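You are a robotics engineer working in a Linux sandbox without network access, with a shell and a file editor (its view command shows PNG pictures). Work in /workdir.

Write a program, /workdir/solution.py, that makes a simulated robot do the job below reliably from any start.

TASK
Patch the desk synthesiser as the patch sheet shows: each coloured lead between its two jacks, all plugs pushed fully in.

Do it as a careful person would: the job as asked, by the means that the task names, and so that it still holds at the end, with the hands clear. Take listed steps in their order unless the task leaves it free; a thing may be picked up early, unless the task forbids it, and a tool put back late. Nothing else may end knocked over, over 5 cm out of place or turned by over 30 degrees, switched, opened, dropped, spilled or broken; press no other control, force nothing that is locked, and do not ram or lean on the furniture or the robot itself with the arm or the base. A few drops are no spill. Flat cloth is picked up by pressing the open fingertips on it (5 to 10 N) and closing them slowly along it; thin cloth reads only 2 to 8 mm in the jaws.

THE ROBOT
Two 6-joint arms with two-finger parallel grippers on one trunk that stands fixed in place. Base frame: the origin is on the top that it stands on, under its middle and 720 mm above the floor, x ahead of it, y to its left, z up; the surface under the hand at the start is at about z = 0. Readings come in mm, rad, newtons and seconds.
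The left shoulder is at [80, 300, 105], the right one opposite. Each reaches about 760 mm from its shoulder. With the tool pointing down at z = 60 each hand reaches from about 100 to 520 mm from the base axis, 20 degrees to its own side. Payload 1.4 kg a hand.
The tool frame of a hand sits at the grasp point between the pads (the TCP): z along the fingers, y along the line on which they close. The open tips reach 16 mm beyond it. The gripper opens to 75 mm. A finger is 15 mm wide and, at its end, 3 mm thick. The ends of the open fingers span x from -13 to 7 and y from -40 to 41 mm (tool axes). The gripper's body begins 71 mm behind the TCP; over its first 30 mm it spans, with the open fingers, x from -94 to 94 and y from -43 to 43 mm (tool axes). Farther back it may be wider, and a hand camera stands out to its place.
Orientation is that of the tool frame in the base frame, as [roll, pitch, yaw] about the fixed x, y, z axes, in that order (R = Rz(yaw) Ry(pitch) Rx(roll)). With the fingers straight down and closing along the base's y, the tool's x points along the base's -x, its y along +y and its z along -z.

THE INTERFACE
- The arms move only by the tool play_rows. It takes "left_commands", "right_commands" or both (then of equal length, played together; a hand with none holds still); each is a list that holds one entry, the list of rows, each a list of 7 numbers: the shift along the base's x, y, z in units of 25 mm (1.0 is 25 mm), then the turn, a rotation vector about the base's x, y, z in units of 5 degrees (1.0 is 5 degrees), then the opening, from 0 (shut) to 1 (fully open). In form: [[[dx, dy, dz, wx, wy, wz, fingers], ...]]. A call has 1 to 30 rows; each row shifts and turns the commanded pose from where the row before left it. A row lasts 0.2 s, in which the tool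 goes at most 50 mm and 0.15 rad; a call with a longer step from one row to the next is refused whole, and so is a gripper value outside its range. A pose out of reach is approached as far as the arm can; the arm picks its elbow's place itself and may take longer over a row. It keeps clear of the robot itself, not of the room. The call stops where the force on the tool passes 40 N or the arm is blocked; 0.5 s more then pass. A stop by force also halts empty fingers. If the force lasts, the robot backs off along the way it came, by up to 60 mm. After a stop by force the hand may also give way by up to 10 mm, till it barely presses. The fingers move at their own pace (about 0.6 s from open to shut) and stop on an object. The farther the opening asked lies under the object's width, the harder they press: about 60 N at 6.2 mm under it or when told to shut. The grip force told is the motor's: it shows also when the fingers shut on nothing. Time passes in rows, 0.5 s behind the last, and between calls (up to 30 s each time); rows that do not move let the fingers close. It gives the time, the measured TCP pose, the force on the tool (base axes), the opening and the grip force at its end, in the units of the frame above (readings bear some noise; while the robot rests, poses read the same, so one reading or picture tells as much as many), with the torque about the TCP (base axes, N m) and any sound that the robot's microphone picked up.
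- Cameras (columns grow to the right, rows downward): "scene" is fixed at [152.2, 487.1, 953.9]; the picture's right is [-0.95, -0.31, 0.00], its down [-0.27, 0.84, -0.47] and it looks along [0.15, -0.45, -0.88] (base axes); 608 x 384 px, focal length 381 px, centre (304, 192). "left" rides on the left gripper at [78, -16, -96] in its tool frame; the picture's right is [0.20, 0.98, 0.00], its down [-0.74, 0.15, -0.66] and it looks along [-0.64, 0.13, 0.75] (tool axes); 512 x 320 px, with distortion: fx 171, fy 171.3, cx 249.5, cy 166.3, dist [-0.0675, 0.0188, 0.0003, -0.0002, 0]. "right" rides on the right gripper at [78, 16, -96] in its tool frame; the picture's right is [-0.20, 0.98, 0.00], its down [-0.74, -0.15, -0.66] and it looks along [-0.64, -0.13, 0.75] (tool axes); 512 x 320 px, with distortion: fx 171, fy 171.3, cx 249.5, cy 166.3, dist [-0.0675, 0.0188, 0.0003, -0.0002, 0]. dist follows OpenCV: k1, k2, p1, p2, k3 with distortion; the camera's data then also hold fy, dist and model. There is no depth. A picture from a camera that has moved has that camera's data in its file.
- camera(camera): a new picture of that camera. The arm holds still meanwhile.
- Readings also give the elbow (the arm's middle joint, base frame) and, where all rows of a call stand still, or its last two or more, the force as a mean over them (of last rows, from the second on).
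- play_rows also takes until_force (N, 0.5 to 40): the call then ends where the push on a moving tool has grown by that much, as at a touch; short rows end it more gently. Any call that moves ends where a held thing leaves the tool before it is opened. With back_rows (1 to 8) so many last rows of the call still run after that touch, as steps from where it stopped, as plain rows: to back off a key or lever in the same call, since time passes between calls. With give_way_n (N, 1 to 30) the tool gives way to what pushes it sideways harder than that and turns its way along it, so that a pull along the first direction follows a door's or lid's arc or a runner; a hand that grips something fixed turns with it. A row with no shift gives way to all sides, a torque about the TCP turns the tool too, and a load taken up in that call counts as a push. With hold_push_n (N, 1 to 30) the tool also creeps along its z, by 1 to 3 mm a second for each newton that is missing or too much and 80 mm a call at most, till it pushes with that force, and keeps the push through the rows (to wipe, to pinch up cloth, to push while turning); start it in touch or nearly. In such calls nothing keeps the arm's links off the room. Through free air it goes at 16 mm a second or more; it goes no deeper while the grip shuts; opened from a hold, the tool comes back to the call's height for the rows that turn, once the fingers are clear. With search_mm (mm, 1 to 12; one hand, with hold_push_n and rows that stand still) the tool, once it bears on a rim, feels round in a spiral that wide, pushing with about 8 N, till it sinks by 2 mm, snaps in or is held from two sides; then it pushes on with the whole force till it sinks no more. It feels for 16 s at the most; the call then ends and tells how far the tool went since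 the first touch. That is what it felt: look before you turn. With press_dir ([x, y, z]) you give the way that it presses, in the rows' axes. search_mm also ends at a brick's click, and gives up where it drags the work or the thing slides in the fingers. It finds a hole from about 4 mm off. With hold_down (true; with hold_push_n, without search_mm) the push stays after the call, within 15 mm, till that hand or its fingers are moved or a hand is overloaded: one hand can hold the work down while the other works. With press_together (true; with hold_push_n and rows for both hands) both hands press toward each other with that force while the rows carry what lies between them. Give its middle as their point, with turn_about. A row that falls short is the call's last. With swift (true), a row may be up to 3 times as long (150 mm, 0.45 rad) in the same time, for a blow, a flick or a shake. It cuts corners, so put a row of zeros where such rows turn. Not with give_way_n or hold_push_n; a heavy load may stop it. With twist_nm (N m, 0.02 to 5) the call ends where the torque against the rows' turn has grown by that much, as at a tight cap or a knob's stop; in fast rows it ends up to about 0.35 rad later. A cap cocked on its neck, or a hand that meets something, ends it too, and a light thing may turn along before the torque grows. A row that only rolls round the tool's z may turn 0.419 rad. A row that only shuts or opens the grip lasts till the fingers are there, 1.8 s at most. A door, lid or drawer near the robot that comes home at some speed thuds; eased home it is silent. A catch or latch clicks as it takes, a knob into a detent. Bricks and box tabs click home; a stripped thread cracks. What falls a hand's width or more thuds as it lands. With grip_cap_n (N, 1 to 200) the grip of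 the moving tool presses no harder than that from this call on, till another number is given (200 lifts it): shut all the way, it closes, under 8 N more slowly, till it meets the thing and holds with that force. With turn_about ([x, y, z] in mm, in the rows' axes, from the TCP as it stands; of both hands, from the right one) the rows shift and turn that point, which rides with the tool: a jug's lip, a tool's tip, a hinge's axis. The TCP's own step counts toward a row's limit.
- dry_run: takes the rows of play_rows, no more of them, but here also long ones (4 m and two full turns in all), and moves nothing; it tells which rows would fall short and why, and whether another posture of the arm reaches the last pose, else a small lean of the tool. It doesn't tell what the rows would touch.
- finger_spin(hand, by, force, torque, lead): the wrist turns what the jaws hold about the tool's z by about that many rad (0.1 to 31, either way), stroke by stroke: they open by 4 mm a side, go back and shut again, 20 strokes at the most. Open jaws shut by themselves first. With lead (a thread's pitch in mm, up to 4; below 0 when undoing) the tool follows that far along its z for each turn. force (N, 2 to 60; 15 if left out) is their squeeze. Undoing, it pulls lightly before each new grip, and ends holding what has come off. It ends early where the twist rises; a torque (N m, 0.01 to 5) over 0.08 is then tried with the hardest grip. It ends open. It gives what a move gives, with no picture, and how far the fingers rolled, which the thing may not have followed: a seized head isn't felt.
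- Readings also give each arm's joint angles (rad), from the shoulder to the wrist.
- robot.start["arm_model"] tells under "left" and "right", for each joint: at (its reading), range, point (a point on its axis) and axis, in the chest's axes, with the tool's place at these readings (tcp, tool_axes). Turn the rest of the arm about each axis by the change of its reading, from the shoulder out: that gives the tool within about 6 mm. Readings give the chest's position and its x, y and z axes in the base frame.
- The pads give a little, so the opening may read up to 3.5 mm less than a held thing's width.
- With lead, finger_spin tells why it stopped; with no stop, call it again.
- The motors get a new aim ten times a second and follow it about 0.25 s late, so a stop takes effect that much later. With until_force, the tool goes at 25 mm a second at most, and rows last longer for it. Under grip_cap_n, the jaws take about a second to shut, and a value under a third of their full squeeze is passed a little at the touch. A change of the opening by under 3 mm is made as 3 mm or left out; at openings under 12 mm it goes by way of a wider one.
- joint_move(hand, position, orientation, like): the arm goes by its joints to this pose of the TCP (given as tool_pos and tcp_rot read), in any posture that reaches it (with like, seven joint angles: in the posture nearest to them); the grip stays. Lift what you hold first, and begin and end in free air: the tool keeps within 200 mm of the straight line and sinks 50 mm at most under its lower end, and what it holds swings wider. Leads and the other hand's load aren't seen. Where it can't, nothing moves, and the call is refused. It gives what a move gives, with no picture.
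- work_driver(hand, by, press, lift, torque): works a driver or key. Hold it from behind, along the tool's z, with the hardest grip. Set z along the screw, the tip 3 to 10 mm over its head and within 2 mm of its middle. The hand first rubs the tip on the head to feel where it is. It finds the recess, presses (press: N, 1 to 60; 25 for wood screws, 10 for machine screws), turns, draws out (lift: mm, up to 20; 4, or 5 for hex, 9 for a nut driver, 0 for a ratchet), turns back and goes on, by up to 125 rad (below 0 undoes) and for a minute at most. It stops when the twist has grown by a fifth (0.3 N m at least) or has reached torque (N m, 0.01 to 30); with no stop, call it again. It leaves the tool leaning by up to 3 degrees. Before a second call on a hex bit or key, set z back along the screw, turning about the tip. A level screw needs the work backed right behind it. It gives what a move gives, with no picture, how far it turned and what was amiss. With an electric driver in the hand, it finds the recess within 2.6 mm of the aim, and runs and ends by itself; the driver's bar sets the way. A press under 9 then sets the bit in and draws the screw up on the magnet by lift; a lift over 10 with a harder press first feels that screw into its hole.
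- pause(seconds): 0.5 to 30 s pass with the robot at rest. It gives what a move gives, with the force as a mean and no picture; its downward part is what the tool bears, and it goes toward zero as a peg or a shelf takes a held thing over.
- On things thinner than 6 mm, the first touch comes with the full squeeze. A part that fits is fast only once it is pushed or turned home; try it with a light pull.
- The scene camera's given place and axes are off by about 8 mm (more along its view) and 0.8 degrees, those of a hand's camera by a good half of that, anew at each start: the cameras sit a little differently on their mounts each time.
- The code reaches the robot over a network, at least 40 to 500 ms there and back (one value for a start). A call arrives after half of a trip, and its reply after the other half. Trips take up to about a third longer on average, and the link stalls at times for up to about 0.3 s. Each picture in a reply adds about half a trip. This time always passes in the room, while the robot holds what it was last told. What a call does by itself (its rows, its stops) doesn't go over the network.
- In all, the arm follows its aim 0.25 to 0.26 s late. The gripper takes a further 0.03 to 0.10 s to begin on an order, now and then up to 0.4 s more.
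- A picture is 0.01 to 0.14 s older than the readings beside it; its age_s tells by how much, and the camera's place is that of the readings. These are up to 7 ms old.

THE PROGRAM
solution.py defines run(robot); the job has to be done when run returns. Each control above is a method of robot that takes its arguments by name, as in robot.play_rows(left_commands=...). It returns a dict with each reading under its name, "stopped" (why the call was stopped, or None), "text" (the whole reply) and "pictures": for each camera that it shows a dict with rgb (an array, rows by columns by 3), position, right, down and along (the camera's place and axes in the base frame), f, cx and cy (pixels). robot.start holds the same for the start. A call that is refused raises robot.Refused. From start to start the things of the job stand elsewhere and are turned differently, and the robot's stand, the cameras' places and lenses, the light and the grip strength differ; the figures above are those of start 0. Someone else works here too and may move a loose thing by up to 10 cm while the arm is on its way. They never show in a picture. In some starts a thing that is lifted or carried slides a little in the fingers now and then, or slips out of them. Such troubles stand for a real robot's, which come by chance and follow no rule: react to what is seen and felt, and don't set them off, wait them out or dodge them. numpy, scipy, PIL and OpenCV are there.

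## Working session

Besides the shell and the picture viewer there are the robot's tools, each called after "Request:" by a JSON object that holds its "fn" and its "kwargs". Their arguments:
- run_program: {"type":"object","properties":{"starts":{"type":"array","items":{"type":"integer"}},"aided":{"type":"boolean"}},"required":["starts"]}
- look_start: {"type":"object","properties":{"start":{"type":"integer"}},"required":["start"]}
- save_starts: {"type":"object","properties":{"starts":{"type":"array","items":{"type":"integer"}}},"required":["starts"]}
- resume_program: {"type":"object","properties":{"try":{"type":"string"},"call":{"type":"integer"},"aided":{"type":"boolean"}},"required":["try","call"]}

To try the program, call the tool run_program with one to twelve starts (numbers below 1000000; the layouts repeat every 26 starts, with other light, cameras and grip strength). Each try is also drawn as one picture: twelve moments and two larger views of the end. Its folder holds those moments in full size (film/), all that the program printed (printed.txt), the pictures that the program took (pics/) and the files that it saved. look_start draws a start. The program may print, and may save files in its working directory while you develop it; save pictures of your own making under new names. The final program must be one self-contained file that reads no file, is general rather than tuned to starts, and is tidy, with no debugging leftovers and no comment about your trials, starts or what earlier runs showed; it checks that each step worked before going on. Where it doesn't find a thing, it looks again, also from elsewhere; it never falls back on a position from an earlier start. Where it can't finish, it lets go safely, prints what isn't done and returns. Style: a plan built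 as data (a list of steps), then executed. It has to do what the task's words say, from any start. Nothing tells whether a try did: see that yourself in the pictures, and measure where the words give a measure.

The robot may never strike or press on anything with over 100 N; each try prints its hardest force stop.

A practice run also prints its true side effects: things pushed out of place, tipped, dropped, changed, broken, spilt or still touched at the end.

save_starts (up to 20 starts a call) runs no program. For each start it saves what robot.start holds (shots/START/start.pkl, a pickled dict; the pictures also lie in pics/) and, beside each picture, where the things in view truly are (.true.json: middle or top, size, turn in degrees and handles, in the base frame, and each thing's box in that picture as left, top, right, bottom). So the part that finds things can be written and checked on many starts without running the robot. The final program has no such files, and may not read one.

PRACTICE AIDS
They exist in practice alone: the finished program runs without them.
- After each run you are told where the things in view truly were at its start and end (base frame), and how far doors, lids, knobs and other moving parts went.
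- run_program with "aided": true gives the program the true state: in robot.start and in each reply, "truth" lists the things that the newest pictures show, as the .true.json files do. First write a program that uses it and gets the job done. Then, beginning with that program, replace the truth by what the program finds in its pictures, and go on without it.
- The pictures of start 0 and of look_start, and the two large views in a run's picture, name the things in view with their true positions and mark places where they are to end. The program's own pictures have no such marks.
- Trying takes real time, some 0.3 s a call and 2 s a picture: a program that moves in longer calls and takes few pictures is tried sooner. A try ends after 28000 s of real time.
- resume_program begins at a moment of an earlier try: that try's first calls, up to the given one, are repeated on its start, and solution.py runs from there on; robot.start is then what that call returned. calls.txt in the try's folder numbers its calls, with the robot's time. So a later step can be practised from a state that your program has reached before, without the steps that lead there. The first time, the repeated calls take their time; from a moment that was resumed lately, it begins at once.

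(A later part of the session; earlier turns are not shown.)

```bash
cd /workdir && sed -n 262,400p src/80_job.py
```

```text
    def choose_stretch(self, arm, plug, stretches):
        """The stretch of a plug's cord that an arm grips best, with the grasp."""
        best = Choice(math.inf, None, None, None)
        for stretch, flipped, lean, askew in product(stretches, (False, True), GRIP_AHEAD, (0, 35, -35)):
            grasp = Grasp(arm, flipped, lean, 0, askew)
            cost = (8 * stretch.clutter + apart(stretch.place, plug.place) / 80 + lean / 30 + abs(askew) / 35
                    + len(self.grasps_tried(stretch)))
            if cost < best.cost:
                cost += self.crowding(stretch.place, grasp)
                if cost < best.cost:
                    best = Choice(cost, stretch, grasp, None)
        return best

    def plan_drag(self, plug, jack, picture, camera, limit):
        """Where to grip a plug's cord and which way to drag it, so that the plug ends where it is easy to take."""
        best, tether = Drag(limit, None, None, None, None), self.tether(plug.colour)
        grips = [self.choose_stretch(arm, plug, picture.cord_of(plug, camera)) for arm in self.arms]
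        for (cost, stretch, grasp, _), length, turn in product([grip for grip in grips if grip.cost < limit],
                                                               (50, 85, 120), (0, 30, -30, 60, -60, 90, -90)):
            shift = -length * about_z(turn) @ stretch.place[:3, 0]
            tool = moved(grasp_pose(stretch.place, grasp), shift)
            end = trailing(plug.place, stretch.place[:3, 3], shift)
            slack = tether is None or math.dist(tool[:3, 3], tether) + apart(tool, end) < CORD_REACH
            if (slack and apart(end, plug.place) > 30 and self.clearance(tool, GRIP_OPENING) > 10
                    and grasp.arm.reaches(tool, moved(tool, (0, 0, HOVER)))):
                cost += 1 + length / 100 + abs(turn) / 90 + max(60 - self.case_distance(end[:3, 3]), 0) / 20
                clutter = picture.cords(camera, carry(end, PLUG_ROOM)).mean()
                choice = self.choose([Plug(plug.colour, end, 1, clutter)], jack, best.cost - cost)
                if choice.plug:
                    best = Drag(cost + choice.cost, stretch, grasp, shift, end)
        return best

    def drag(self, plug, jack, limit):
        """Drags an awkward plug into the open by its cord, if that costs less than the limit. Tells whether it did."""
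        self.tried.append((plug.place, None))
        for arm, goal in self.viewpoints_near(plug.place @ pose(None, (-80, 0, 0)))[:4]:
            self.visit(arm, goal)
            sighting = arm.look()
            _, stretch, grasp, shift, end = self.plan_drag(plug, jack, PlugPicture(sighting.view), sighting.camera, limit)
            if stretch:
                break
        else:
            return False
        arm = grasp.arm
        dbg('drag',plug.colour,stretch.place[:2,3],heading_of(stretch.place[:3,0]),arm.side,grasp[1:],shift,end[:2,3],heading_of(end[:3,0]))
        self.hover(stretch.place, grasp)
        sighting = arm.look()
        stretch = PlugPicture(sighting.view).stretch_behind(plug.colour, sighting.camera,
                                                            stretch.place @ pose(None, (CORD_STEP, 0, 0)), 10)
        if stretch.score < 0.5 or self.grasp_gap(stretch.place, grasp) < 0:
            raise Trouble(f"the {plug.colour} cord doesn't lie as thought")
        self.close_on(stretch.place, grasp)
        dbg('cord held',arm.opening)
        start = moved(arm.tool, (0, 0, 12))
        arm.travel(start, moved(start, shift), step=12)
        arm.grip(GRIP_OPENING)
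        arm.travel(moved(start, shift + (0, 0, HOVER - 12)), step=15)
        self.forget(plug)
        self.loose.insert(0, Plug(plug.colour, end, 0, 0))
        return True

    def tether(self, colour):
        """Where the cord leaves the colour's other plug, if that is in a jack. Else None."""
        return next((carry(self.panel, jack_point(jack) - (50, 0, 0))
                     for jack, other in self.seated.items() if other == colour), None)

    def carry_by(self, arm, colour, route, step):
        """Carries a plug by way of those poses that the arm reaches, and to the last one in any case."""
        arm.travel(*[goal for goal in route[:-1] if arm.reaches(goal)], route[-1], step=step)
        if not arm.holds_plug:
            raise Trouble(f"the {colour} plug slipped out of the fingers")

    def lift(self, arm, plug):
        """Lifts a plug just taken. A cord that may lie on the case is hoisted until it hangs beside it."""
        colour, tether, start = plug.colour, self.tether(plug.colour), arm.tool
        slack = -plug.place[:3, 0] if tether is None else unit((tether - start[:3, 3]) * (1, 1, 0))
        lifted = moved(start, (0, 0, 45) + 8 * slack)
        if not arm.reaches(lifted) or self.clearance(lifted, arm.opening) < 10:
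            lifted = moved(start, (0, 0, HOVER))
        self.carry_by(arm, colour, [lifted], 12)
        ends = [plug] + [other for other in self.loose if other.colour == colour]
        cord = np.vstack([carry(end.place, np.outer(np.arange(60, 210, 20), (-1, 0, 0))) for end in ends])
        if tether is None and self.case_distance(cord).min() < -12:
            x, y, _ = carry(inverse(self.panel), start[:3, 3])
            y = math.copysign(max(abs(y), CASE_HALF_WIDTH + 80), y)
            dbg('hoist',x,y)
            self.carry_by(arm, colour, [at_height(lifted, CARRY_HEIGHT), self.panel @ hand_pose(min(x, 90), y, 290, 0, 60),
                                        self.panel @ hand_pose(-40, y, 220, 0, 45),
                                        self.panel @ hand_pose(-55, y - math.copysign(30, y), CARRY_HEIGHT, 0, LEAN)], 18)

    def carry_to(self, arm, colour, goal):
        """Carries a plug to above a pose, round the case's corner where that is in the way."""
        self.rise(arm, 65)
        start = arm.tool
        here, there = carry(inverse(self.panel), [start[:3, 3], goal[:3, 3]])
        side = CASE_HALF_WIDTH + 50
        route = [at_height(goal, CARRY_HEIGHT)]
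        if here[0] > -50 and abs(there[1]) < side:
            lane = carry(self.panel, (-50, np.clip(here[1], -side, side), CARRY_HEIGHT))
            route = [moved(at_height(start, CARRY_HEIGHT), 0.25 * (lane - start[:3, 3]) * (1, 1, 0)),
                     pose(goal[:3, :3], lane)] + route
        self.carry_by(arm, colour, route, 22)

    def laying_spots(self, here, plug):
        """Places for a held plug at which its cord trails behind it, with the heading that the cord favours."""
        tether = self.tether(plug.colour)
        bend = carry(plug.place, (-CORD_BEND, 0, 0))
        if tether is not None:
            bend = (here + tether) / 2 - CORD_BEND * self.panel[:3, 0]
        elif math.dist(bend[:2], here[:2]) > CORD_BEND:
            bend = here + CORD_BEND * unit(bend - here)
        own_y = carry(inverse(self.panel), here)[1]
        spots = []
        for x, y in product(range(-190, 111, 30), range(-330, 331, 30)):
            point = carry(self.panel, (x, y, PLUG_RADIUS))
            if (self.case_distance(point) > 65 and math.dist(point[:2], bend[:2]) > 0.6 * CORD_BEND
                    and (x < -60 or y * own_y > CASE_HALF_WIDTH ** 2)
                    and (tether is None or math.dist(point, tether) < CORD_SPAN)):
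                natural = heading_of(point - bend)
                for turn in (0, 25, -25, 50, -50, 80, -80):
                    cost = (abs(turn) / 25 + (wrap(natural + turn) / 55) ** 2 + math.dist(point, here) / 150
                            + sum(apart(place, pose(None, point)) < 40 for place, _ in self.tried))
                    spots.append((cost, lying(*point[:2], natural + turn), lying(*point[:2], natural)))
        return sorted(spots, key=lambda spot: spot[0])

    def lay_down(self, arm, plug, held, jack):
        """Lays a held plug on a clear spot from which a hand can take it straight to its jack."""
        takers = [Grasp(other, False, LEAN) for other in self.arms if self.jack_for(other, jack) is not None]
        usable = []
        for cost, place, natural in self.laying_spots((arm.tool @ held)[:3, 3], plug):
            tool = place @ inverse(held)
            if len(usable) == 12 or cost > 12:
                break
            if self.clearance(tool, GRIP_OPENING) > 10 and arm.reaches(tool, at_height(tool, CARRY_HEIGHT)) and any(
                    min(self.grasp_gap(place, grasp), self.grasp_gap(natural, grasp)) > 15 for grasp in takers):
                usable.append((cost, place, tool))
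        if not usable:
            raise Trouble(f"there is no spot to lay the {plug.colour} plug down")
```

```bash
cd /workdir && cat src/40_plugs.py
```

```text
# ---------------------------------------------------------------- plugs in a picture
# Plug frame: origin in the middle of the plug, x toward the pin's tip.

HUES = {"red": (-30, 9), "orange": (9, 29), "yellow": (29, 80), "green": (88, 168), "blue": (180, 262)}
PLUG_RADIUS, PLUG_SHOULDER, PLUG_TIP = 6.0, 11.5, 25.5
CORD_RADIUS, CORD_STEP = 2.0, 10.0
PLUG_PROFILE = ((-60, 2), (-25.5, 2), (-25, 2.5), (-13.5, 4), (-13, PLUG_RADIUS), (PLUG_SHOULDER, PLUG_RADIUS))
ALONG, ACROSS = np.meshgrid(np.arange(-42.0, 33), np.arange(-11.0, 12))
BODY = (ALONG[0] > -11) & (ALONG[0] < 9)

DISC = cv2.getStructuringElement(cv2.MORPH_ELLIPSE, (7, 7))

Plug = namedtuple("Plug", "colour place score clutter")


def hue_and_strength(rgb, white):
    """Hue (degrees), chroma and saturation, with the given colour taken as neutral."""
    balanced = (rgb * (white.mean() / white)).astype(np.float32)
    hue = (cv2.cvtColor(balanced, cv2.COLOR_RGB2HSV)[..., 0] + 60) % 360 - 60
    chroma = np.ptp(balanced, axis=-1)
    return hue, chroma, chroma / (balanced.max(-1) + 8)


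def colour_maps(view):
    """For each lead's colour, how surely (0 to 1) each pixel has it. The desk near the camera counts as neutral."""
    rgb = blur(view.rgb.astype(np.float32), 0.6)
    near = rgb[:len(rgb) * 2 // 5].reshape(-1, 3) + 1
    plain = near[(np.ptp(near, axis=1) < 0.4 * near.max(1)) & (near.max(1) < 190)]
    white = np.median(plain[plain.sum(1) >= np.median(plain.sum(1))], 0) if len(plain) > 500 else np.ones(3)
    hue, chroma, strength = hue_and_strength(rgb, white)
    maps = {}
    for colour, (low, high) in HUES.items():
        faint, full = (0.33, 0.62) if high < 90 else (0.14, 0.4)
        inside = ramp(np.minimum(hue - low, high - hue), -2.5, 2.5)
        share = chroma / (cv2.dilate(chroma * inside, DISC) + 1)
        maps[colour] = inside * np.minimum(ramp(strength, faint, full), ramp(share, 0.2, 0.62))
    return maps


@lru_cache(None)
def plug_outline(slant, pixel):
    """The plug's silhouette on the plane through its axis, and each cell's weight.

    slant is the cotangent of the angle between the axis and the line of sight, pixel a pixel's size (mm).
    """
    stations = np.arange(-60, PLUG_SHOULDER + 0.1, 0.5)
    radii = np.interp(stations, *np.transpose(PLUG_PROFILE))
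    stretch = math.hypot(1, slant)
    along = (ALONG[..., None] - stations) / (radii * slant + 0.3)
    across = ACROSS[..., None] / (radii + 0.3)
    reach = np.hypot(along, across) + 1e-6
    slope = np.hypot(along * stretch / (radii * slant + 0.3), across / (radii + 0.3)) / reach + 1e-6
    gap = ((reach - 1) / slope).min(-1)
    weight = (gap < 3 + pixel) * np.clip((ALONG + 36 + 3 * slant) / 14, 0, 1)
    return 1 / (1 + np.exp(np.clip(gap / (0.35 * pixel), -30, 30))), weight


def likeness(model, seen, weight):
    """The weighted correlation of two pictures."""
    weight = (weight / weight.sum()).ravel()
    model, seen = model.ravel() - weight @ model.ravel(), seen.ravel() - weight @ seen.ravel()
    return weight @ (model * seen) / math.sqrt(weight @ model ** 2 * (weight @ seen ** 2 + 0.01))


def plug_match(view, image, hidden, place):
    """How well (up to 1) a colour's map shows a plug's outline at a place in the camera's frame.

    A side on which the lead's other plug touches it is left out.
    The second figure also asks that the body is thicker than a cord and that the lead ends there.
    """
    centre, axis = place[:3, 3], place[:3, 0]
    sight = unit(centre)
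    side = np.cross(axis, sight)
    sine = max(np.linalg.norm(side), 0.3)
    pixel = np.linalg.norm(centre) * sight[2] ** 1.3 / view.focal[0] if sight[2] > 0.2 else 3
    model, weight = plug_outline(round(20 * math.sqrt(1 - sine ** 2) / sine) / 20, max(round(4 * pixel), 2) / 4)
    points = centre + ALONG[..., None] * axis + ACROSS[..., None] * unit(side)
    seen, shown = view.sample(image, points)
    seen = seen * shown
    covered = view.sample(hidden, points)[0]
    weight = weight * (1 - 0.7 * covered)
    match = likeness(model, seen, weight)
    for way in (1, -1):
        out = way * ACROSS[:, 0]
        twin = seen[out > 7][:, BODY].mean() - seen[out > 3][:, ALONG[0] < -28].mean(1).min()
        if twin > 0.5:
            match = max(match, likeness(model, seen, weight * (out < PLUG_RADIUS)[:, None]) - 0.24 + 0.2 * twin)
    body = (seen + covered * model)[2:-2, BODY].sum(0).mean()
    beyond = seen[3:-3, ALONG[0] > PLUG_SHOULDER].sum(0).min()
    return match, match - 0.3 * beyond / max(body, 5) - 0.04 * max(10 - body, 0)


def lying(x, y, heading):
    """The place of a plug that lies on the desk."""
    angle = math.radians(heading)
    return pose([[math.cos(angle), -math.sin(angle), 0], [math.sin(angle), math.cos(angle), 0], [0, 0, 1]],
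                (x, y, PLUG_RADIUS))


def patch_of(along, across, up):
    """A level grid of points."""
    return np.stack(np.broadcast_arrays(np.asarray(along, float)[:, None], across, up), -1)


def climb(score, start, steps):
    """The values near the start that give the highest score."""
    start, steps = np.array(start, float), np.array(steps, float)
    best = minimize(lambda scaled: -score(start + scaled * steps), np.zeros(len(start)), method="Nelder-Mead",
                    options={"initial_simplex": np.vstack([np.zeros(len(start)), np.eye(len(start))]) - 0.25,
                             "xatol": 0.08, "fatol": 1e-3, "maxfev": 120})
    return start + best.x * steps


def overlap(plug, other):
    """Whether two findings can't both be plugs."""
    ahead, aside, _ = carry(inverse(other.place), plug.place[:3, 3])
    return abs(ahead) < 20 and abs(aside) < 8


class PlugPicture:
    """A picture, sorted by the leads' colours."""

    def __init__(self, view):
        self.view, self.maps = view, colour_maps(view)
        self.coloured = np.minimum(sum(self.maps.values()), 1)
        self.others = {colour: np.maximum(self.coloured - image, 0) for colour, image in self.maps.items()}

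    def match(self, colour, place):
        return plug_match(self.view, self.maps[colour], self.others[colour], place)

    def fit(self, colour, placing, start, steps, doubt=np.inf):
        """The values of placing(values), a place in the camera's frame, that suit the picture, and their score."""
        def score(values):
            return self.match(colour, placing(values))[0] - 0.003 * np.sum(((values - start) / doubt) ** 2)

        values = climb(score, start, steps)
        return values, self.match(colour, placing(values))[1]

    def fit_lying(self, colour, camera, guess):
        """The plug that lies near a guessed place, with how much cord is on and beside it."""
        to_camera = inverse(camera)
        values, score = self.fit(colour, lambda values: to_camera @ lying(*values),
                                 np.array([*guess[:2, 3], heading_of(guess[:3, 0])]), (3, 3, 8))
        local = to_camera @ lying(*values)
        beside, above = patch_of(range(-18, 8), np.r_[-19:-10, 11:20], 0), patch_of(range(-16, 20), range(-5, 6), 5)
        clutter = (self.view.sample(self.coloured, carry(local, beside))[0].mean()
                   + 2 * self.view.sample(self.others[colour], carry(local, above))[0].mean())
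        return Plug(colour, lying(*values), score, float(clutter))

    def fit_blob(self, colour, camera, middle):
        """The plugs that a blob of colour may be: one pointing any way, or two side by side."""
        def ranked(places):
            scored = [(self.match(colour, inverse(camera) @ place)[0], place) for place in places]
            return [place for score, place in sorted(scored, key=lambda each: -each[0]) if score > 0.45]

        places = ranked([lying(*middle, heading) @ pose(None, (ahead, aside, 0))
                         for heading, ahead, aside in product(range(-180, 180, 15), (-9, -3, 4), (-7, 0, 7))])
        plugs = []
        while places and len(plugs) < 3:
            plugs.append(self.fit_lying(colour, camera, places[0]))
            places = [place for place in places if place[:3, 0] @ places[0][:3, 0] < 0.7]
        if plugs:
            best = max(plugs, key=lambda plug: plug.score).place
            twins = ranked([best @ pose(about_z(turn), (ahead, aside, 0))
                            for ahead, aside, turn in product((-10, -3, 3, 10), (-13, 13), (-10, 0, 10))])
            plugs += [self.fit_lying(colour, camera, place) for place in twins[:1]]
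        return plugs

    def stretch_behind(self, colour, camera, place, aside):
        """The stretch of cord one step behind a place and up to so far (mm) aside, told like a plug lying there."""
        options = list(product(range(-aside, aside + 1), range(-24, 25, 4)))
        places = [place @ pose(about_z(turn), (0, shift, 0)) @ pose(None, (-CORD_STEP, 0, 0)) for shift, turn in options]
        level = CORD_RADIUS + 1 - PLUG_RADIUS
        lines = patch_of(range(-14, 11, 2), (0, 7, -7), level).reshape(-1, 3)
        own = np.multiply(*self.view.sample(self.maps[colour], carry(inverse(camera), [carry(each, lines) for each in places])))
        cover = own.reshape(len(places), -1, 3).mean(1) @ (1, -0.5, -0.5)
        best = np.argmax(cover - np.abs(options) @ (0.01, 0.004))
        beside = carry(places[best], patch_of(range(-12, 13), np.r_[-18:-6, 7:19], level))
        return Plug(colour, places[best], float(cover[best]), float(self.cords(camera, beside).mean()))

    def cord_of(self, plug, camera, count=20):
        """The stretches of a lying plug's cord, from the plug on, as far as the picture shows them."""
        stretches = [self.stretch_behind(plug.colour, camera, plug.place @ pose(None, (-2 * CORD_STEP, 0, 0)), 8)]
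        while len(stretches) < count and max(stretch.score for stretch in stretches[-4:]) > 0.3:
            stretches.append(self.stretch_behind(plug.colour, camera, stretches[-1].place, 1))
        return [stretch for stretch in stretches[1:] if stretch.score > 0.5]

    def lacks_cord(self, plug, camera):
        """Whether the picture shows the desk behind a seeming plug, but no thin cord there."""
        shown = self.view.sample(self.coloured, carry(inverse(camera) @ plug.place, [[(-55, 0, 0)]]))[1].all()
        return shown and max((stretch.score for stretch in self.cord_of(plug, camera, 6)), default=0) < 0.65

    def cords(self, camera, points):
        """How much each point of a grid on the desk is covered by leads. Unseen points count as a little covered."""
        covered, shown = self.view.sample(self.coloured, carry(inverse(camera), points))
        return np.where(shown, covered, 0.05)

    def find(self, camera, colours, middle, reach):
        """The plugs of the given colours that lie on the desk within reach (mm) of a place, best first."""
        cell = 2.0
        steps = np.arange(-reach - 20, reach + 20, cell)
        desk = patch_of(middle[0] + steps, middle[1] + steps, PLUG_RADIUS)
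        near = np.linalg.norm(desk - camera[:3, 3], axis=-1) < min(430, 3.2 * camera[2, 3])
        near &= np.linalg.norm(desk[..., :2] - middle[:2], axis=-1) < reach
        plugs = []
        for colour in colours:
            top = np.multiply(*self.view.sample(self.maps[colour], carry(inverse(camera), desk)))
            bulk = ndimage.maximum_filter(ndimage.distance_transform_edt(top > 0.4), 31) * cell
            thick = (blur(top, 4.5 / cell) - 1.1 * blur(top, 14 / cell)) * near * (bulk < 19)
            peaks = np.argwhere((thick == ndimage.maximum_filter(thick, 7)) & (thick > 0.2))
            for peak in sorted(peaks, key=lambda peak: -thick[tuple(peak)])[:12]:
                plugs += self.fit_blob(colour, camera, desk[tuple(peak)][:2])
        plugs = [plug._replace(score=plug.score - 0.13 * self.lacks_cord(plug, camera)) for plug in plugs if plug.score > 0.65]
        kept = []
        for plug in sorted(plugs, key=lambda plug: -plug.score):
            if plug.score > 0.65 and not any(overlap(plug, other) for other in kept):
                kept.append(plug)
        return kept
```

```bash
cd /workdir && cat src/50_chain.py src/60_arm.py src/75_insertion.py
```

```text
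# ---------------------------------------------------------------- an arm's joints

JOINT_STIFFNESS = np.array([80e3, 80e3, 80e3, 10e3, 10e3, 10e3])  # N mm per rad


class Chain:
    """The kinematics of one arm."""

    def __init__(self, model, chest):
        self.used = [index for index, (low, high) in enumerate(model["range"]) if high > low]
        self.rest = np.array(model["at"])[self.used]
        self.limits = np.array(model["range"])[self.used].T
        self.points = carry(chest, np.array(model["point"])[self.used])
        self.axes = unit(np.array(model["axis"])[self.used]) @ chest[:3, :3].T
        self.tool = chest @ pose(Rotation.from_matrix(np.array(model["tool_axes"]).T).as_matrix(), model["tcp"])

    def place(self, joints):
        """The tool's pose, and a point and the direction of each joint's axis."""
        link, points, axes = np.eye(4), [], []
        for point, axis, angle in zip(self.points, self.axes, joints - self.rest):
            points.append(carry(link, point))
            axes.append(link[:3, :3] @ axis)
            turn = cv2.Rodrigues(axis * angle)[0]
            link = link @ pose(turn, point - turn @ point)
        return link @ self.tool, np.array(points), np.array(axes)

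    def forward(self, joints):
        return self.place(joints)[0]

    def torques(self, joints, force, at):
        """The joint torques that go with a force through a point (base frame)."""
        _, points, axes = self.place(joints)
        return np.sum(axes * np.cross(at - points, force), 1)

    def weight(self, joints):
        """Roughly the torque (N m) that the links' weight puts on each joint."""
        tool, points, axes = self.place(joints)
        centres = np.array([points[0], (points[1] + points[2]) / 2, (points[2] + points[3]) / 2,
                            points[4], points[5], carry(tool, (0, 0, -90))])
        masses = np.triu(np.tile([0, 1.4, 1.0, 0.45, 0.4, 0.7], (6, 1)))
        levers = masses @ centres - masses.sum(1)[:, None] * points
        return np.sum(axes * np.cross(levers, (0, 0, -9.81e-3)), 1)

    def solve(self, goal, joints):
        """The joint angles near the given ones that reach the goal, or None."""
        joints = np.array(joints)
        for _ in range(30):
            tool, points, axes = self.place(joints)
            error = np.r_[goal[:3, 3] - tool[:3, 3], 200 * turn_between(tool, goal)]
            if np.abs(error).max() < 0.02:
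                return joints
            jacobian = np.vstack([np.cross(axes, tool[:3, 3] - points).T, 200 * axes.T])
            step = np.linalg.solve(jacobian.T @ jacobian + 4 * np.eye(6), jacobian.T @ error)
            joints += step / max(1, np.abs(step).max() / 0.4)
        return None

    def room(self, joints):
        """How far (rad) a posture is from the joints' limits and from a stretched elbow."""
        if joints is None:
            return -1.0
        return min((joints - self.limits[0]).min(), (self.limits[1] - joints).min(), (joints[2] - 0.45) / 2)
# ---------------------------------------------------------------- moving an arm

class Trouble(Exception):
    """A step did not work."""


# What the readings may be off by (mm, rad).
ERROR_SPREAD = np.r_[0.012, 0.015, 0.015, 0.05, 0.05, 0.05,  # each joint's zero
                     [0.004] * 3, [0.01] * 3,                # its sag per N m
                     4, 4, 7, [0.008] * 3,                   # the camera's place on the hand
                     10, 4, 3, 0.008, 0.015, 0.001,          # the arm's foot
                     3, 2, 3]                                # the hand's place on the wrist

Sighting = namedtuple("Sighting", "view joints camera")


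class Arm:
    """One arm with its hand and camera. Poses are true poses, as far as the calibration knows them."""

    def __init__(self, robot, side):
        start = robot.start
        self.robot, self.side = robot, side
        self.outward = 1 if side == "left" else -1
        self.chain = Chain(start["arm_model"][side], pose(np.array(start["chest axes"]).T, start["chest position"]))
        self.errors = np.zeros(len(ERROR_SPREAD))
        self.tips, self.fits = [], []
        self.take(start)
        self.aim, self.slack = self.reading, np.eye(4)
        self.fingers = min(self.opening, FULL_OPENING)
        self.told_mount = inverse(self.reading) @ View(start["pictures"][side]).told

    def take(self, reply):
        side = self.side
        self.reading = pose(Rotation.from_euler("xyz", reply[f"{side}_tcp_rot"]).as_matrix(), reply[f"{side}_tool_pos"])
        self.joints = self.joints_at(self.reading, np.array(reply[f"{side}_joint angles"])[self.chain.used])
        self.opening, self.clock = reply[f"{side}_opening"], reply["clock"]
        self.force = np.array(reply[f"{side}_wrist_force"], float)

    def joints_at(self, reading, guess):
        joints = self.chain.solve(reading, guess)
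        return guess if joints is None else joints

    def joint_errors(self, joints):
        return self.errors[:6] + self.errors[6:12] * self.chain.weight(joints)

    def true_pose(self, joints):
        return self.foot @ self.chain.forward(joints + self.joint_errors(joints)) @ pose(None, self.errors[24:])

    @property
    def foot(self):
        return pose(None, self.chain.points[0]) @ nudge(self.errors[18:24]) @ pose(None, -self.chain.points[0])

    @property
    def mount(self):
        return self.told_mount @ nudge(self.errors[12:18])

    @property
    def holds_plug(self):
        return 9 < self.opening < 13

    @property
    def tool(self):
        return self.true_pose(self.joints)

    def joints_for(self, goal):
        """The joint readings at which the tool truly has the given pose, or None."""
        guess = self.chain.rest.copy()
        bearing = heading_of(carry(goal, (0, 0, -130)) - self.chain.points[0])
        guess[0], guess[5] = math.radians(-bearing), math.radians(wrap(bearing + 90 - heading_of(goal[:3, 1])))
        joints = self.chain.solve(inverse(self.foot) @ goal @ pose(None, -self.errors[24:]), guess)
        return None if joints is None else joints - self.joint_errors(joints - self.joint_errors(joints))

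    def reaches(self, *goals):
        """Whether the poses leave room in the joints, and between the camera and the arm's own foot or the trunk."""
        for goal in goals:
            camera, shoulder = carry(goal @ self.told_mount, (0, 0, 0)), self.chain.points[0]
            at_foot = camera[2] < shoulder[2] + 135 and math.dist(camera[:2], shoulder[:2]) < 104
            if at_foot or math.hypot(*camera[:2]) < 110 or self.chain.room(self.joints_for(goal)) < 0.1:
                return False
        return True

    def reading_for(self, goal):
        joints = self.joints_for(goal)
        if self.chain.room(joints) < 0:
            raise Trouble(f"the {self.side} hand can't reach {np.round(goal[:3, 3])}")
        return self.chain.forward(joints)

    def play(self, aims):
        """Leads the commanded pose through the given ones, a row each. Gives the sounds heard."""
        heard = ""
        for first in range(0, len(aims), 30):
            path = [self.aim] + aims[first:first + 30]
            rows = [[*((aim[:3, 3] - last[:3, 3]) / 25).tolist(), *(np.degrees(turn_between(last, aim)) / 5).tolist(),
                     float(self.fingers / FULL_OPENING)] for last, aim in zip(path, path[1:])]
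            try:
                reply = self.robot.play_rows(**{f"{self.side}_commands": [rows]})
            except self.robot.Refused as refusal:
                raise Trouble(f"a move of the {self.side} arm was refused: {refusal}") from refusal
            self.take(reply)
            stop = reply["stopped"] or next((key for key in reply if "out of reach" in key), None)
            if stop:
                self.aim = self.reading
                raise Trouble(f"the {self.side} arm was stopped: {stop}")
            self.aim = path[-1]
            heard += str(reply.get("heard") or "")
        return heard

    def lead_through(self, aims, step):
        """Plays straight stretches from aim to aim, at the given length (mm) a row."""
        path = [self.aim]
        for aim in aims:
            last = path[-1]
            shift, turn = aim[:3, 3] - last[:3, 3], turn_between(last, aim)
            count = max(1, math.ceil(np.linalg.norm(shift) / step), math.ceil(np.linalg.norm(turn) / 0.12))
            path += [pose(cv2.Rodrigues(turn * part)[0] @ last[:3, :3], last[:3, 3] + shift * part)
                     for part in np.arange(1, count + 1) / count]
        return self.play(path[1:] + path[-1:] * 2)

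    def travel(self, *goals, step=35):
        """Goes through free air by way of the given poses. Wide turns go the way round that the joints allow."""
        aims, joints = [self.aim], self.joints
        for goal in goals:
            aim, joints, before = self.reading_for(goal), self.joints_for(goal), joints
            if np.linalg.norm(turn_between(aims[-1], aim)) > 1.2:
                aims.append(pose(self.chain.forward((before + joints) / 2)[:3, :3], (aims[-1] + aim)[:3, 3] / 2))
            aims.append(aim)
        self.lead_through(aims[1:], step)
        if apart(self.aim, self.reading) > 22:
            self.relax()
            raise Trouble(f"the {self.side} arm fell short of {np.round(goals[-1][:3, 3])}")

    def relax(self):
        """Takes the command back to where the hand is, so that it presses on nothing."""
        if apart(self.aim, self.reading) > 15:
            self.lead_through([self.reading], 10)
        if apart(self.aim, self.reading) > 15:
            self.aim = self.reading

    def shift(self, goal, step=8):
        """Moves the command by what the tool lacks to the goal."""
        self.lead_through([self.reading_for(goal) @ inverse(self.reading) @ self.aim], step)

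    def pressing(self, goal, force, at):
        """The command, beyond the goal, at which the soft joints rest at the goal and put a force through a point."""
        joints = self.joints_for(goal)
        if joints is None:
            raise Trouble(f"the {self.side} hand can't press there")
        return self.chain.forward(joints + self.chain.torques(joints, force, at) / JOINT_STIFFNESS) @ self.slack

    def note_slack(self):
        """Remembers how far the hand rests from its command, so that pressing starts without a jump."""
        self.slack = inverse(self.reading) @ self.aim

    def grip(self, opening):
        self.fingers = opening
        self.play([self.aim] * 2)

    def look(self):
        view = View(self.robot.camera(camera=self.side)["pictures"][self.side])
        return Sighting(view, self.joints, self.tool @ self.mount)


def calibrate(arms, panel):
    """Fits the arms' errors to their views of the panel and of their fingertips.

    Gives the panel's pose and the largest misfit of a view (in units of its expected scatter).
    """
    scatter = np.diag(np.repeat([0.7, 0.004], 3) ** 2)
    views = [(arm, joints, inverse(fit.camera),
              np.linalg.inv(np.linalg.cholesky(np.linalg.inv(fit.information + np.eye(6) * 1e-4) + scatter)))
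             for arm in arms for joints, fit in arm.fits]
    spread = np.r_[100, 100, 0.3, np.tile(ERROR_SPREAD, len(arms))]

    def placed(values):
        return panel @ nudge([values[0], values[1], 0, 0, 0, values[2]])

    def misfit(scaled):
        values = scaled * spread
        for arm, errors in zip(arms, np.split(values[3:], len(arms))):
            arm.errors = errors
        to_panel = inverse(placed(values))
        parts = [whiten @ twist_of(seen @ to_panel @ arm.true_pose(joints) @ arm.mount)
                 for arm, joints, seen, whiten in views]
        for arm in arms:
            for view, point, pixel in arm.tips:
                off = (view.project(carry(inverse(arm.mount), point)) - pixel) / 0.4
                parts.append(off / (1 + off @ off / 9) ** 0.4)
        return np.concatenate(parts + [scaled])

    best = least_squares(misfit, np.r_[0, 0, 0, np.concatenate([arm.errors for arm in arms])] / spread,
                         method="lm", ftol=1e-3).x
    worst = np.linalg.norm(misfit(best)[:6 * len(views)].reshape(-1, 6), axis=1).max(initial=0)
    return placed(best * spread), worst
# ---------------------------------------------------------------- a held plug at its jack

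PIN_LENGTH, STAND_OFF = 14.0, 12.0
LIGHT_PUSH, LAST_PUSH = 9.0, 13.0
FLEX = 0.3  # mm per N by which the hand gives way unread


def jack_place(jack, depth, roll=0, aside=(0, 0)):
    """The place, in the panel frame, of a plug whose tip is so deep in a jack."""
    return nudge([*(jack_point(jack) + (depth - PLUG_TIP, *aside)), math.radians(roll), 0, 0])


def likeliest_hole(misses):
    """Where to aim next (mm to the left and up), given where the tip was aimed and came to rest in each miss."""
    steps = np.arange(-7, 7.1, 0.5)
    spots = np.stack(np.meshgrid(steps, steps, indexing="ij"), -1)
    odds = (1 + np.sum((spots / (1.4, 2.2)) ** 2, -1)) ** -2
    for miss in misses:
        for spot, doubt in zip(miss, (0.4, 0.08)):
            odds *= doubt + (1 - doubt) * ramp(np.linalg.norm(spots - spot, axis=-1), 1.2, 2.4)
    return spots[np.unravel_index(blur(odds, 2.4).argmax(), odds.shape)]


class Insertion:
    """Aims and pushes a held plug. Depths are those of the pin's tip, counted from the panel's face."""

    def __init__(self, arm, held, jack, roll, panel):
        self.arm, self.held, self.jack, self.roll, self.panel = arm, held, jack, roll, panel
        self.aside = np.zeros(2)
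        self.force = 0

    def tip(self, panel=None):
        to_panel = inverse(self.panel if panel is None else panel)
        return carry(to_panel @ self.arm.tool @ self.held, (PLUG_TIP, 0, 0)) - jack_point(self.jack)

    def goal(self, depth):
        return self.panel @ jack_place(self.jack, depth, self.roll, self.aside) @ inverse(self.held)

    def clear_of(self, tool):
        """The hand's pose with the open fingers drawn off the plug."""
        return moved(tool, (self.panel @ jack_place(self.jack, 0, self.roll))[:3, :3] @ (-6, 0, 25))

    def press(self, *stages, downward=0.0):
        """Goes through stages of depth (mm) and push (N), a share of it downward. Tells whether a snap was heard."""
        mouth, way = carry(self.panel, jack_point(self.jack)), self.panel[:3, :3] @ (1, 0, -downward)
        self.force = stages[-1][1]
        heard = self.arm.lead_through([self.arm.pressing(self.goal(depth), force * way, mouth) for depth, force in stages], 10)
        dbg('press',np.array(max(stages,key=lambda s:abs(s[1]))),self.tip(),self.arm.force,heard)
        return "snap" in heard

    def poke(self, aside):
        """Steers the pin to the panel in short steps, then pushes. Tells whether it snapped home."""
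        self.aside = aside
        for depth in (-9, -6, -3, 0.5, 1.5, 1.5):
            if depth < 1 or np.linalg.norm(self.tip()[1:] - aside) > 1.2:
                self.arm.shift(self.goal(depth))
                dbg('aimed',depth,aside,self.tip())
        self.arm.note_slack()
        return self.press((4, 2), (9, 11), *[(15, 16)] * 3, (12, LIGHT_PUSH))

    def push(self, force):
        depth = self.tip()[0]
        return self.press(*[(depth + 2, force)] * 3, (depth, LIGHT_PUSH), downward=0.2)

    def push_home(self, *forces, snapped=False):
        """Pushes harder and harder until the plug snaps or the synthesiser gives way; after a snap, on to the stop."""
        for force in forces:
            if not snapped and self.tip()[0] < PIN_LENGTH + FLEX * LIGHT_PUSH + 6:
                snapped = self.push(force)
        if snapped:
            self.push(LAST_PUSH)
        return snapped

    def pull_out(self):
        """Pulls harder and harder until the plug is out. Tells whether it came."""
        for force in (8, 12, 16):
            depth = self.tip()[0]
            self.press(*[(depth - 4, -force)] * 2, (depth - 4, -4))
            if self.tip()[0] < 3:
                self.press((-STAND_OFF, 0))
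                return True
        return False

    def ease(self, *depths):
        """Takes the force off without moving the plug, then draws back to the given depths."""
        self.press((self.tip()[0] - FLEX * self.force, 0), *((depth, 0) for depth in depths))

    def meet_panel(self, panel):
        """Corrects the plug's place in the fingers along the line of sight, knowing that its tip is on the panel."""
        sight = self.held[:3, 3] - self.arm.mount[:3, 3]
        inward = (inverse(panel) @ self.arm.tool)[0, :3]
        self.held = moved(self.held, -(self.tip(panel)[0] + 0.5) * sight / (inward @ sight))
```

```bash
cd /workdir && cat src/20_panel.py src/30_fingers.py src/45_sheet.py exp/devlog.py; cat lib.py; ls exp runs | head -100
```

```text
# ---------------------------------------------------------------- the front panel and the sheet's diagram of it
# Frame of either print: origin under the middle of the row of jacks, x into it, y to the left, z up along it.

JACK_PITCH, JACK_HEIGHT = 32.0, 30.0
CASE_HALF_WIDTH, CASE_DEPTH, CASE_HEIGHT = 212.0, 135.0, 72.0
MODULES = (("SEQUENCER", ("PITCH", "GATE")), ("OSCILLATOR", ("PITCH", "RAMP", "PULSE")),
           ("FILTER", ("IN", "CUTOFF", "OUT")), ("ENVELOPE", ("GATE", "OUT")), ("AMPLIFIER", ("IN", "LEVEL")))
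JACK_NAMES = [f"{module} {label}" for module, labels in MODULES for label in labels]
LABEL_SIZES = {"PITCH": (26, 6.3), "GATE": (26, 7), "RAMP": (26, 6.3), "PULSE": (25.7, 5.7), "IN": (10.5, 7.5),
               "CUTOFF": (26, 4.6), "OUT": (22.5, 7.6), "LEVEL": (26, 6)}
PRINT_HALF_WIDTH = 196

# Heights are counted from the row of jacks, sizes are (width, height), all in mm.
Print = namedtuple("Print", "top ink frame names_at name_sizes ring title")
PANEL = Print(58, 1, (-24.9, 25.9), -17.7, ((54.2, 6.2), (71.2, 8), (38.5, 8), (53.5, 7), (54, 7)), (8.8, 4, 130), None)
SHEET = Print(106, -1, (-12, 41.4), 31.4, ((56, 6.3), (86.4, 9.5), (50, 9.5), (56, 7), (56, 7)), (14, 8, 200),
              ("PATCH SHEET:", 91, 60, (200, 20.5)))

Fit = namedtuple("Fit", "camera support information")


def jack_point(index):
    return np.array([0.0, (5.5 - index) * JACK_PITCH, JACK_HEIGHT])


@lru_cache(None)
def draw_print(kind, cell):
    """The lettering, frames and jack rings, drawn with square cells of the given size (mm)."""
    scale = 8
    canvas = Image.new("L", (2 * PRINT_HALF_WIDTH * scale, kind.top * scale))
    pen = ImageDraw.Draw(canvas)
    font = ImageFont.load_default(96)

    def box(y, z, size):
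        column, row = (PRINT_HALF_WIDTH - y) * scale, (kind.top - JACK_HEIGHT - z) * scale
        return [round(column - size[0] * scale / 2), round(row - size[1] * scale / 2),
                round(column + size[0] * scale / 2) - 1, round(row + size[1] * scale / 2) - 1]

    def write(words, y, z, size):
        letters = Image.new("L", (900, 140))
        ImageDraw.Draw(letters).text((10, 10), words, 255, font, stroke_width=3)
        left, top, right, bottom = box(y, z, size)
        canvas.paste(letters.crop(letters.getbbox()).resize((right - left + 1, bottom - top + 1)), (left, top))

    first = 0
    for (module, labels), name_size in zip(MODULES, kind.name_sizes):
        middle = jack_point(first + (len(labels) - 1) / 2)[1]
        frame_size = len(labels) * JACK_PITCH - 1.8, kind.frame[1] - kind.frame[0]
        pen.rounded_rectangle(box(middle, sum(kind.frame) / 2, frame_size), 12, None, 255, 6)
        write(module, middle, kind.names_at, name_size)
        for index, label in enumerate(labels, first):
            y = jack_point(index)[1]
            write(label, y, 17.3, LABEL_SIZES[label])
            pen.ellipse(box(y, 0, [kind.ring[0]] * 2), kind.ring[2])
            pen.ellipse(box(y, 0, [kind.ring[1]] * 2), 0)
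        first += len(labels)
    if kind.title:
        write(*kind.title)
    size = (round(2 * PRINT_HALF_WIDTH / cell), round(kind.top / cell))
    return cv2.resize(np.asarray(canvas, np.float32) * kind.ink / 255, size, interpolation=cv2.INTER_AREA)


def print_grid(kind, cell, more_y=0, more_z=0):
    """The points that belong to the cells of draw_print, with a margin (mm)."""
    y = np.arange(PRINT_HALF_WIDTH + more_y - cell / 2, -PRINT_HALF_WIDTH - more_y, -cell)
    z = np.arange(kind.top + more_z - cell / 2, -more_z, -cell)
    return np.stack(np.broadcast_arrays(0.0, y[None, :], z[:, None]), -1)


def detail(image, sigma):
    return blur(image, sigma) - blur(image, 2 * sigma + 2)


def slide_print(kind, view, camera, reach_y, reach_z):
    """Slides the print over the picture. Gives the best match and the camera's pose moved to suit it."""
    cell = 2
    seen, shown = view.sample(view.log_grey, carry(inverse(camera), print_grid(kind, cell, reach_y, reach_z)))
    seen = detail(seen, 0.8) * shown
    seen /= np.sqrt(blur(seen * seen, 4)) + 0.04
    scores = cv2.matchTemplate(seen, detail(draw_print(kind, cell), 0.8), cv2.TM_CCOEFF_NORMED)
    _, best, _, (column, row) = cv2.minMaxLoc(scores)
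    return best, pose(None, (0, column * cell - reach_y, row * cell - reach_z)) @ camera


def fit_print(kind, view, camera):
    """Refines the camera's pose in the print's frame by laying the print over the picture.

    Parts that a hand or a lead hides match badly and get no weight. support is the share that matched.
    """
    start = camera
    prior = np.diag(np.repeat([15, 0.06], 3) ** -2.0)
    for sigma in (3.0, 2.0, 1.3, 0.9):
        cell = 2 if sigma > 2.5 else 1
        grid = print_grid(kind, cell)
        model = detail(draw_print(kind, cell), sigma / cell)
        slope_z, slope_y = (-slope / cell for slope in np.gradient(model))
        window = (3 + 1.5 * sigma) / cell
        model_power = blur(model * model, window) + 1e-4
        for _ in range(6):
            local = carry(inverse(camera), grid)
            seen, shown = view.sample(view.log_grey, local)
            seen = detail(seen, sigma / cell)
            shared, power = blur(seen * model, window), blur(seen * seen, window) + 1e-4
            match = shared / np.sqrt(model_power * power)
            gain = shared / model_power
            trust = ramp(match, 0.35, 0.7) ** 2 * (blur(shown.astype(np.float32), 2) > 0.98)
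            sight = grid - camera[:3, 3]
            pixel_area = np.linalg.norm(sight, axis=-1) * local[..., 2] ** 2 / abs(camera[0, 3]) / view.focal[0] ** 2
            weight = trust / (power * (1.05 - match ** 2)) * cell ** 2 / (30 * (sigma ** 2 + pixel_area))
            along = np.stack([-(slope_y * sight[..., 1] + slope_z * sight[..., 2]) / sight[..., 0],
                              slope_y, slope_z], -1) * gain[..., None]
            along = along @ camera[:3, :3]
            jacobian = np.concatenate([along, np.cross(local, along)], -1).reshape(-1, 6)
            weighted = jacobian * weight.reshape(-1, 1)
            information = weighted.T @ jacobian
            pull = weighted.T @ (seen - gain * model).ravel() - prior @ twist_of(inverse(start) @ camera)
            camera = camera @ nudge(np.linalg.solve(information + prior, pull))
    return Fit(camera, float((trust * model_power).sum() / model_power.sum()), information)


def search_print(kind, view, camera, place, reach, turn, tilt, least_support=0.33):
    """Finds a print within reach (mm), turn and tilt (degrees) of the place it is thought at, or gives None."""
    slide = 2 * round(reach / 2) + 10, 2 * round(2 * tilt + reach * abs(place[0, 2]) / 2) + 10

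    def attempt(depth, yaw, roll):
        moved = pose(Rotation.from_euler("xz", [roll, yaw], degrees=True).as_matrix(), (depth, 0, 0))
        return *slide_print(kind, view, moved @ inverse(place) @ camera, *slide), depth, yaw, roll

    def spread(half, step):
        return np.arange(-round(half / step), round(half / step) + 1) * step

    ranked = sorted((attempt(depth, yaw, roll) for depth in spread(reach, 12) for yaw in spread(turn, 4)
                     for roll in spread(tilt, 3)), key=lambda found: -found[0])
    for _, _, depth, yaw, roll in ranked[:4]:
        finer = (attempt(depth + more, yaw + swing, roll + rock)
                 for more in (-5, 0, 5) for swing in (-2, 0, 2) for rock in (-1.5, 0, 1.5))
        fit = fit_print(kind, view, max(finer, key=lambda found: found[0])[1])
        if fit.support > least_support:
            return fit
    return None
# ---------------------------------------------------------------- the fingers in their own camera

FULL_OPENING = 75.0


def fingertip(side, opening):
    """The corner of a finger's end that its camera sees outermost (tool frame)."""
    return np.array([5.5, side * (opening / 2 + 1.4), 15.5])


def find_fingertip(view, mount, side, opening):
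    """The pixel of a fingertip that stands dark against something bright, or None."""
    zoom, reach = 4, 22
    tip = fingertip(side, opening)
    guess, beyond = view.project(carry(inverse(mount), [tip, tip + (0, -side * 1.5, 10)]))
    outward = unit(beyond - guess)
    corner = np.round(guess).astype(int) - reach
    patch = view.rgb[corner[1]:corner[1] + 2 * reach, corner[0]:corner[0] + 2 * reach].max(-1).astype(np.float32)
    dark, bright = np.percentile(patch, (3, 70))
    if bright < 2 * dark + 30:
        return None
    patch = cv2.resize(patch, None, fx=zoom, fy=zoom, interpolation=cv2.INTER_CUBIC)
    labels, _ = ndimage.label(patch < dark + 0.55 * (bright - dark))
    finger = labels == 1 + np.argmax(np.bincount(labels.ravel())[1:])
    pixels = (np.argwhere(finger)[:, ::-1] + 0.5) / zoom - 0.5 + corner
    along = pixels @ outward
    end = pixels[along > along.max() - 2.5].mean(0)
    end += outward * (along.max() - end @ outward)
    return end if np.abs(end - guess).max() < reach - 3 else None
# ---------------------------------------------------------------- the patch sheet

SHEET_LEAN, SHEET_BEHIND, DIAGRAM_UP = 28.0, 190.0, 193.0
UNUSED = "unused"


def usual_sheet(panel):
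    """Where to start looking for the diagram: on a sheet that leans behind the case, facing the robot."""
    lean = Rotation.from_euler("y", SHEET_LEAN, degrees=True).as_matrix()
    return pose(lean, carry(panel, (SHEET_BEHIND, 0, 0))) @ pose(None, (0, 0, DIAGRAM_UP))


def read_diagram(view, camera):
    """For each jack of the diagram the colour of its dot, UNUSED, or None where that isn't clear."""
    rgb = view.rgb.astype(np.float32) + 3
    patch = np.stack(np.broadcast_arrays(0.0, np.arange(-2.0, 3)[:, None], np.arange(-2.0, 3)), -1)
    readings = []
    for index in range(len(JACK_NAMES)):
        samples = [view.sample(rgb, carry(inverse(camera), jack_point(index) + offset + patch * size))
                   for offset, size in (((0, 0, 0), 1), ((0, 10.5, 3), 0.4), ((0, -10.5, 3), 0.4))]
        dot, left, right = (np.median(values, (0, 1)) for values, _ in samples)
        paper = (left + right) / 2
        hue, _, strength = (value.item() for value in hue_and_strength(dot[None, None], paper))
        if not all(shown.all() for _, shown in samples) or abs(math.log(left.sum() / right.sum())) > 1:
            readings.append(None)
        elif strength > 0.33:
            readings.append(next((colour for colour, (low, high) in HUES.items() if low < hue < high), None))
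        else:
            readings.append(UNUSED if strength < 0.15 and dot.sum() > 0.75 * min(left.sum(), right.sum()) else None)
    return readings


def agreed_patch(readings):
    """The two jacks of each colour, once the readings agree on every jack. Else None."""
    jacks = {}
    for index, votes in enumerate(zip(*readings)):
        ranked = Counter(vote for vote in votes if vote).most_common() + [(None, 0)] * 2
        if ranked[0][1] < ranked[1][1] + 2:
            return None
        jacks.setdefault(ranked[0][0], []).append(index)
    jacks.pop(UNUSED, None)
    return jacks if jacks and all(len(pair) == 2 for pair in jacks.values()) else None
import pickle as _pickle, time as _time, traceback as _tb
class _Log:
    def __init__(s,robot):
        s._r=robot; s.start=robot.start; s.Refused=robot.Refused; s.log=[('start',{},robot.start)]
    def __getattr__(s,name):
        def f(**k):
            r=getattr(s._r,name)(**k); s.log.append((name,k,r)); return r
        return f
_LOG=None
_OUT=[]
def dbg(*a): _OUT.append(' '.join(str(y) for y in ['[%d]'%(len(_LOG.log)-1)]+[np.round(x,2) if isinstance(x,(np.ndarray,float,np.floating)) else x for x in a]))
_print=print
def print(*a):
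    dbg('PRINT',*a); _print(*a)
def note(kind,**k): _LOG.log[-1][2].setdefault('notes',[]).append((kind,k))
_run=run
def run(robot):
    global _LOG
    np.set_printoptions(linewidth=200,suppress=True)
    _LOG=_Log(robot); t=_time.time()
    try: _run(_LOG)
    except Exception: _tb.print_exc(file=__import__('sys').stdout)
    finally:
        open('dbg.txt','w').write('\n'.join(_OUT)+'\n'); _pickle.dump(_LOG.log,open('log.pkl','wb')); print('calls',len(_LOG.log),'real %.0f s'%(_time.time()-t),'cpu %.0f'%_time.process_time())
import glob, time
for f in sorted(glob.glob('/workdir/src/*.py')): exec(compile(open(f).read(),f,'exec'))
from mont import *
exp:
blocked.py
body.py
cal1.py
cal2.py
cal3.py
col.py
cordt.py
dead.py
det.py
devlog.py
downs.py
dragt.py
drift.py
dry.py
dry2.py
ev.py
ev1.py
evshow.py
final.py
fing.py
first.sh
fitpanel.py
foc.py
fric.py
gather.py
head.py
hist.py
holds.py
holds2.py
hov.py
hyst.py
jacks.py
keys.py
kin.py
layouts.py
lead.py
leans.py
mkset.py
mount1.py
multi.py
off2.py
offline.py
oor.py
ov.py
ovl.py
plugdim.py
pokes.py
pokes2.py
ps.py
push.py
reach.py
reg1.py
replay.py
rows.py
sh1.py
sh2.py
show.py
side.py
stats.py
stiff.py
stuck.py
sub.py
tr.py
track.py

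runs:
002_start1
004_start2
005_start2
006_start0
006_start13
006_start4
006_start8
007_start2
008_start2
009_start2
010_start18
010_start5
011_start18
011_start24
011_start9
012_start2
013_start0
014_start2
014_start24
014_start7
015_start3
016_start3
017_start1
017_start10
017_start12
017_start18
017_start21
017_start22
017_start23
017_start24
017_start5
017_start6
017_start7
```

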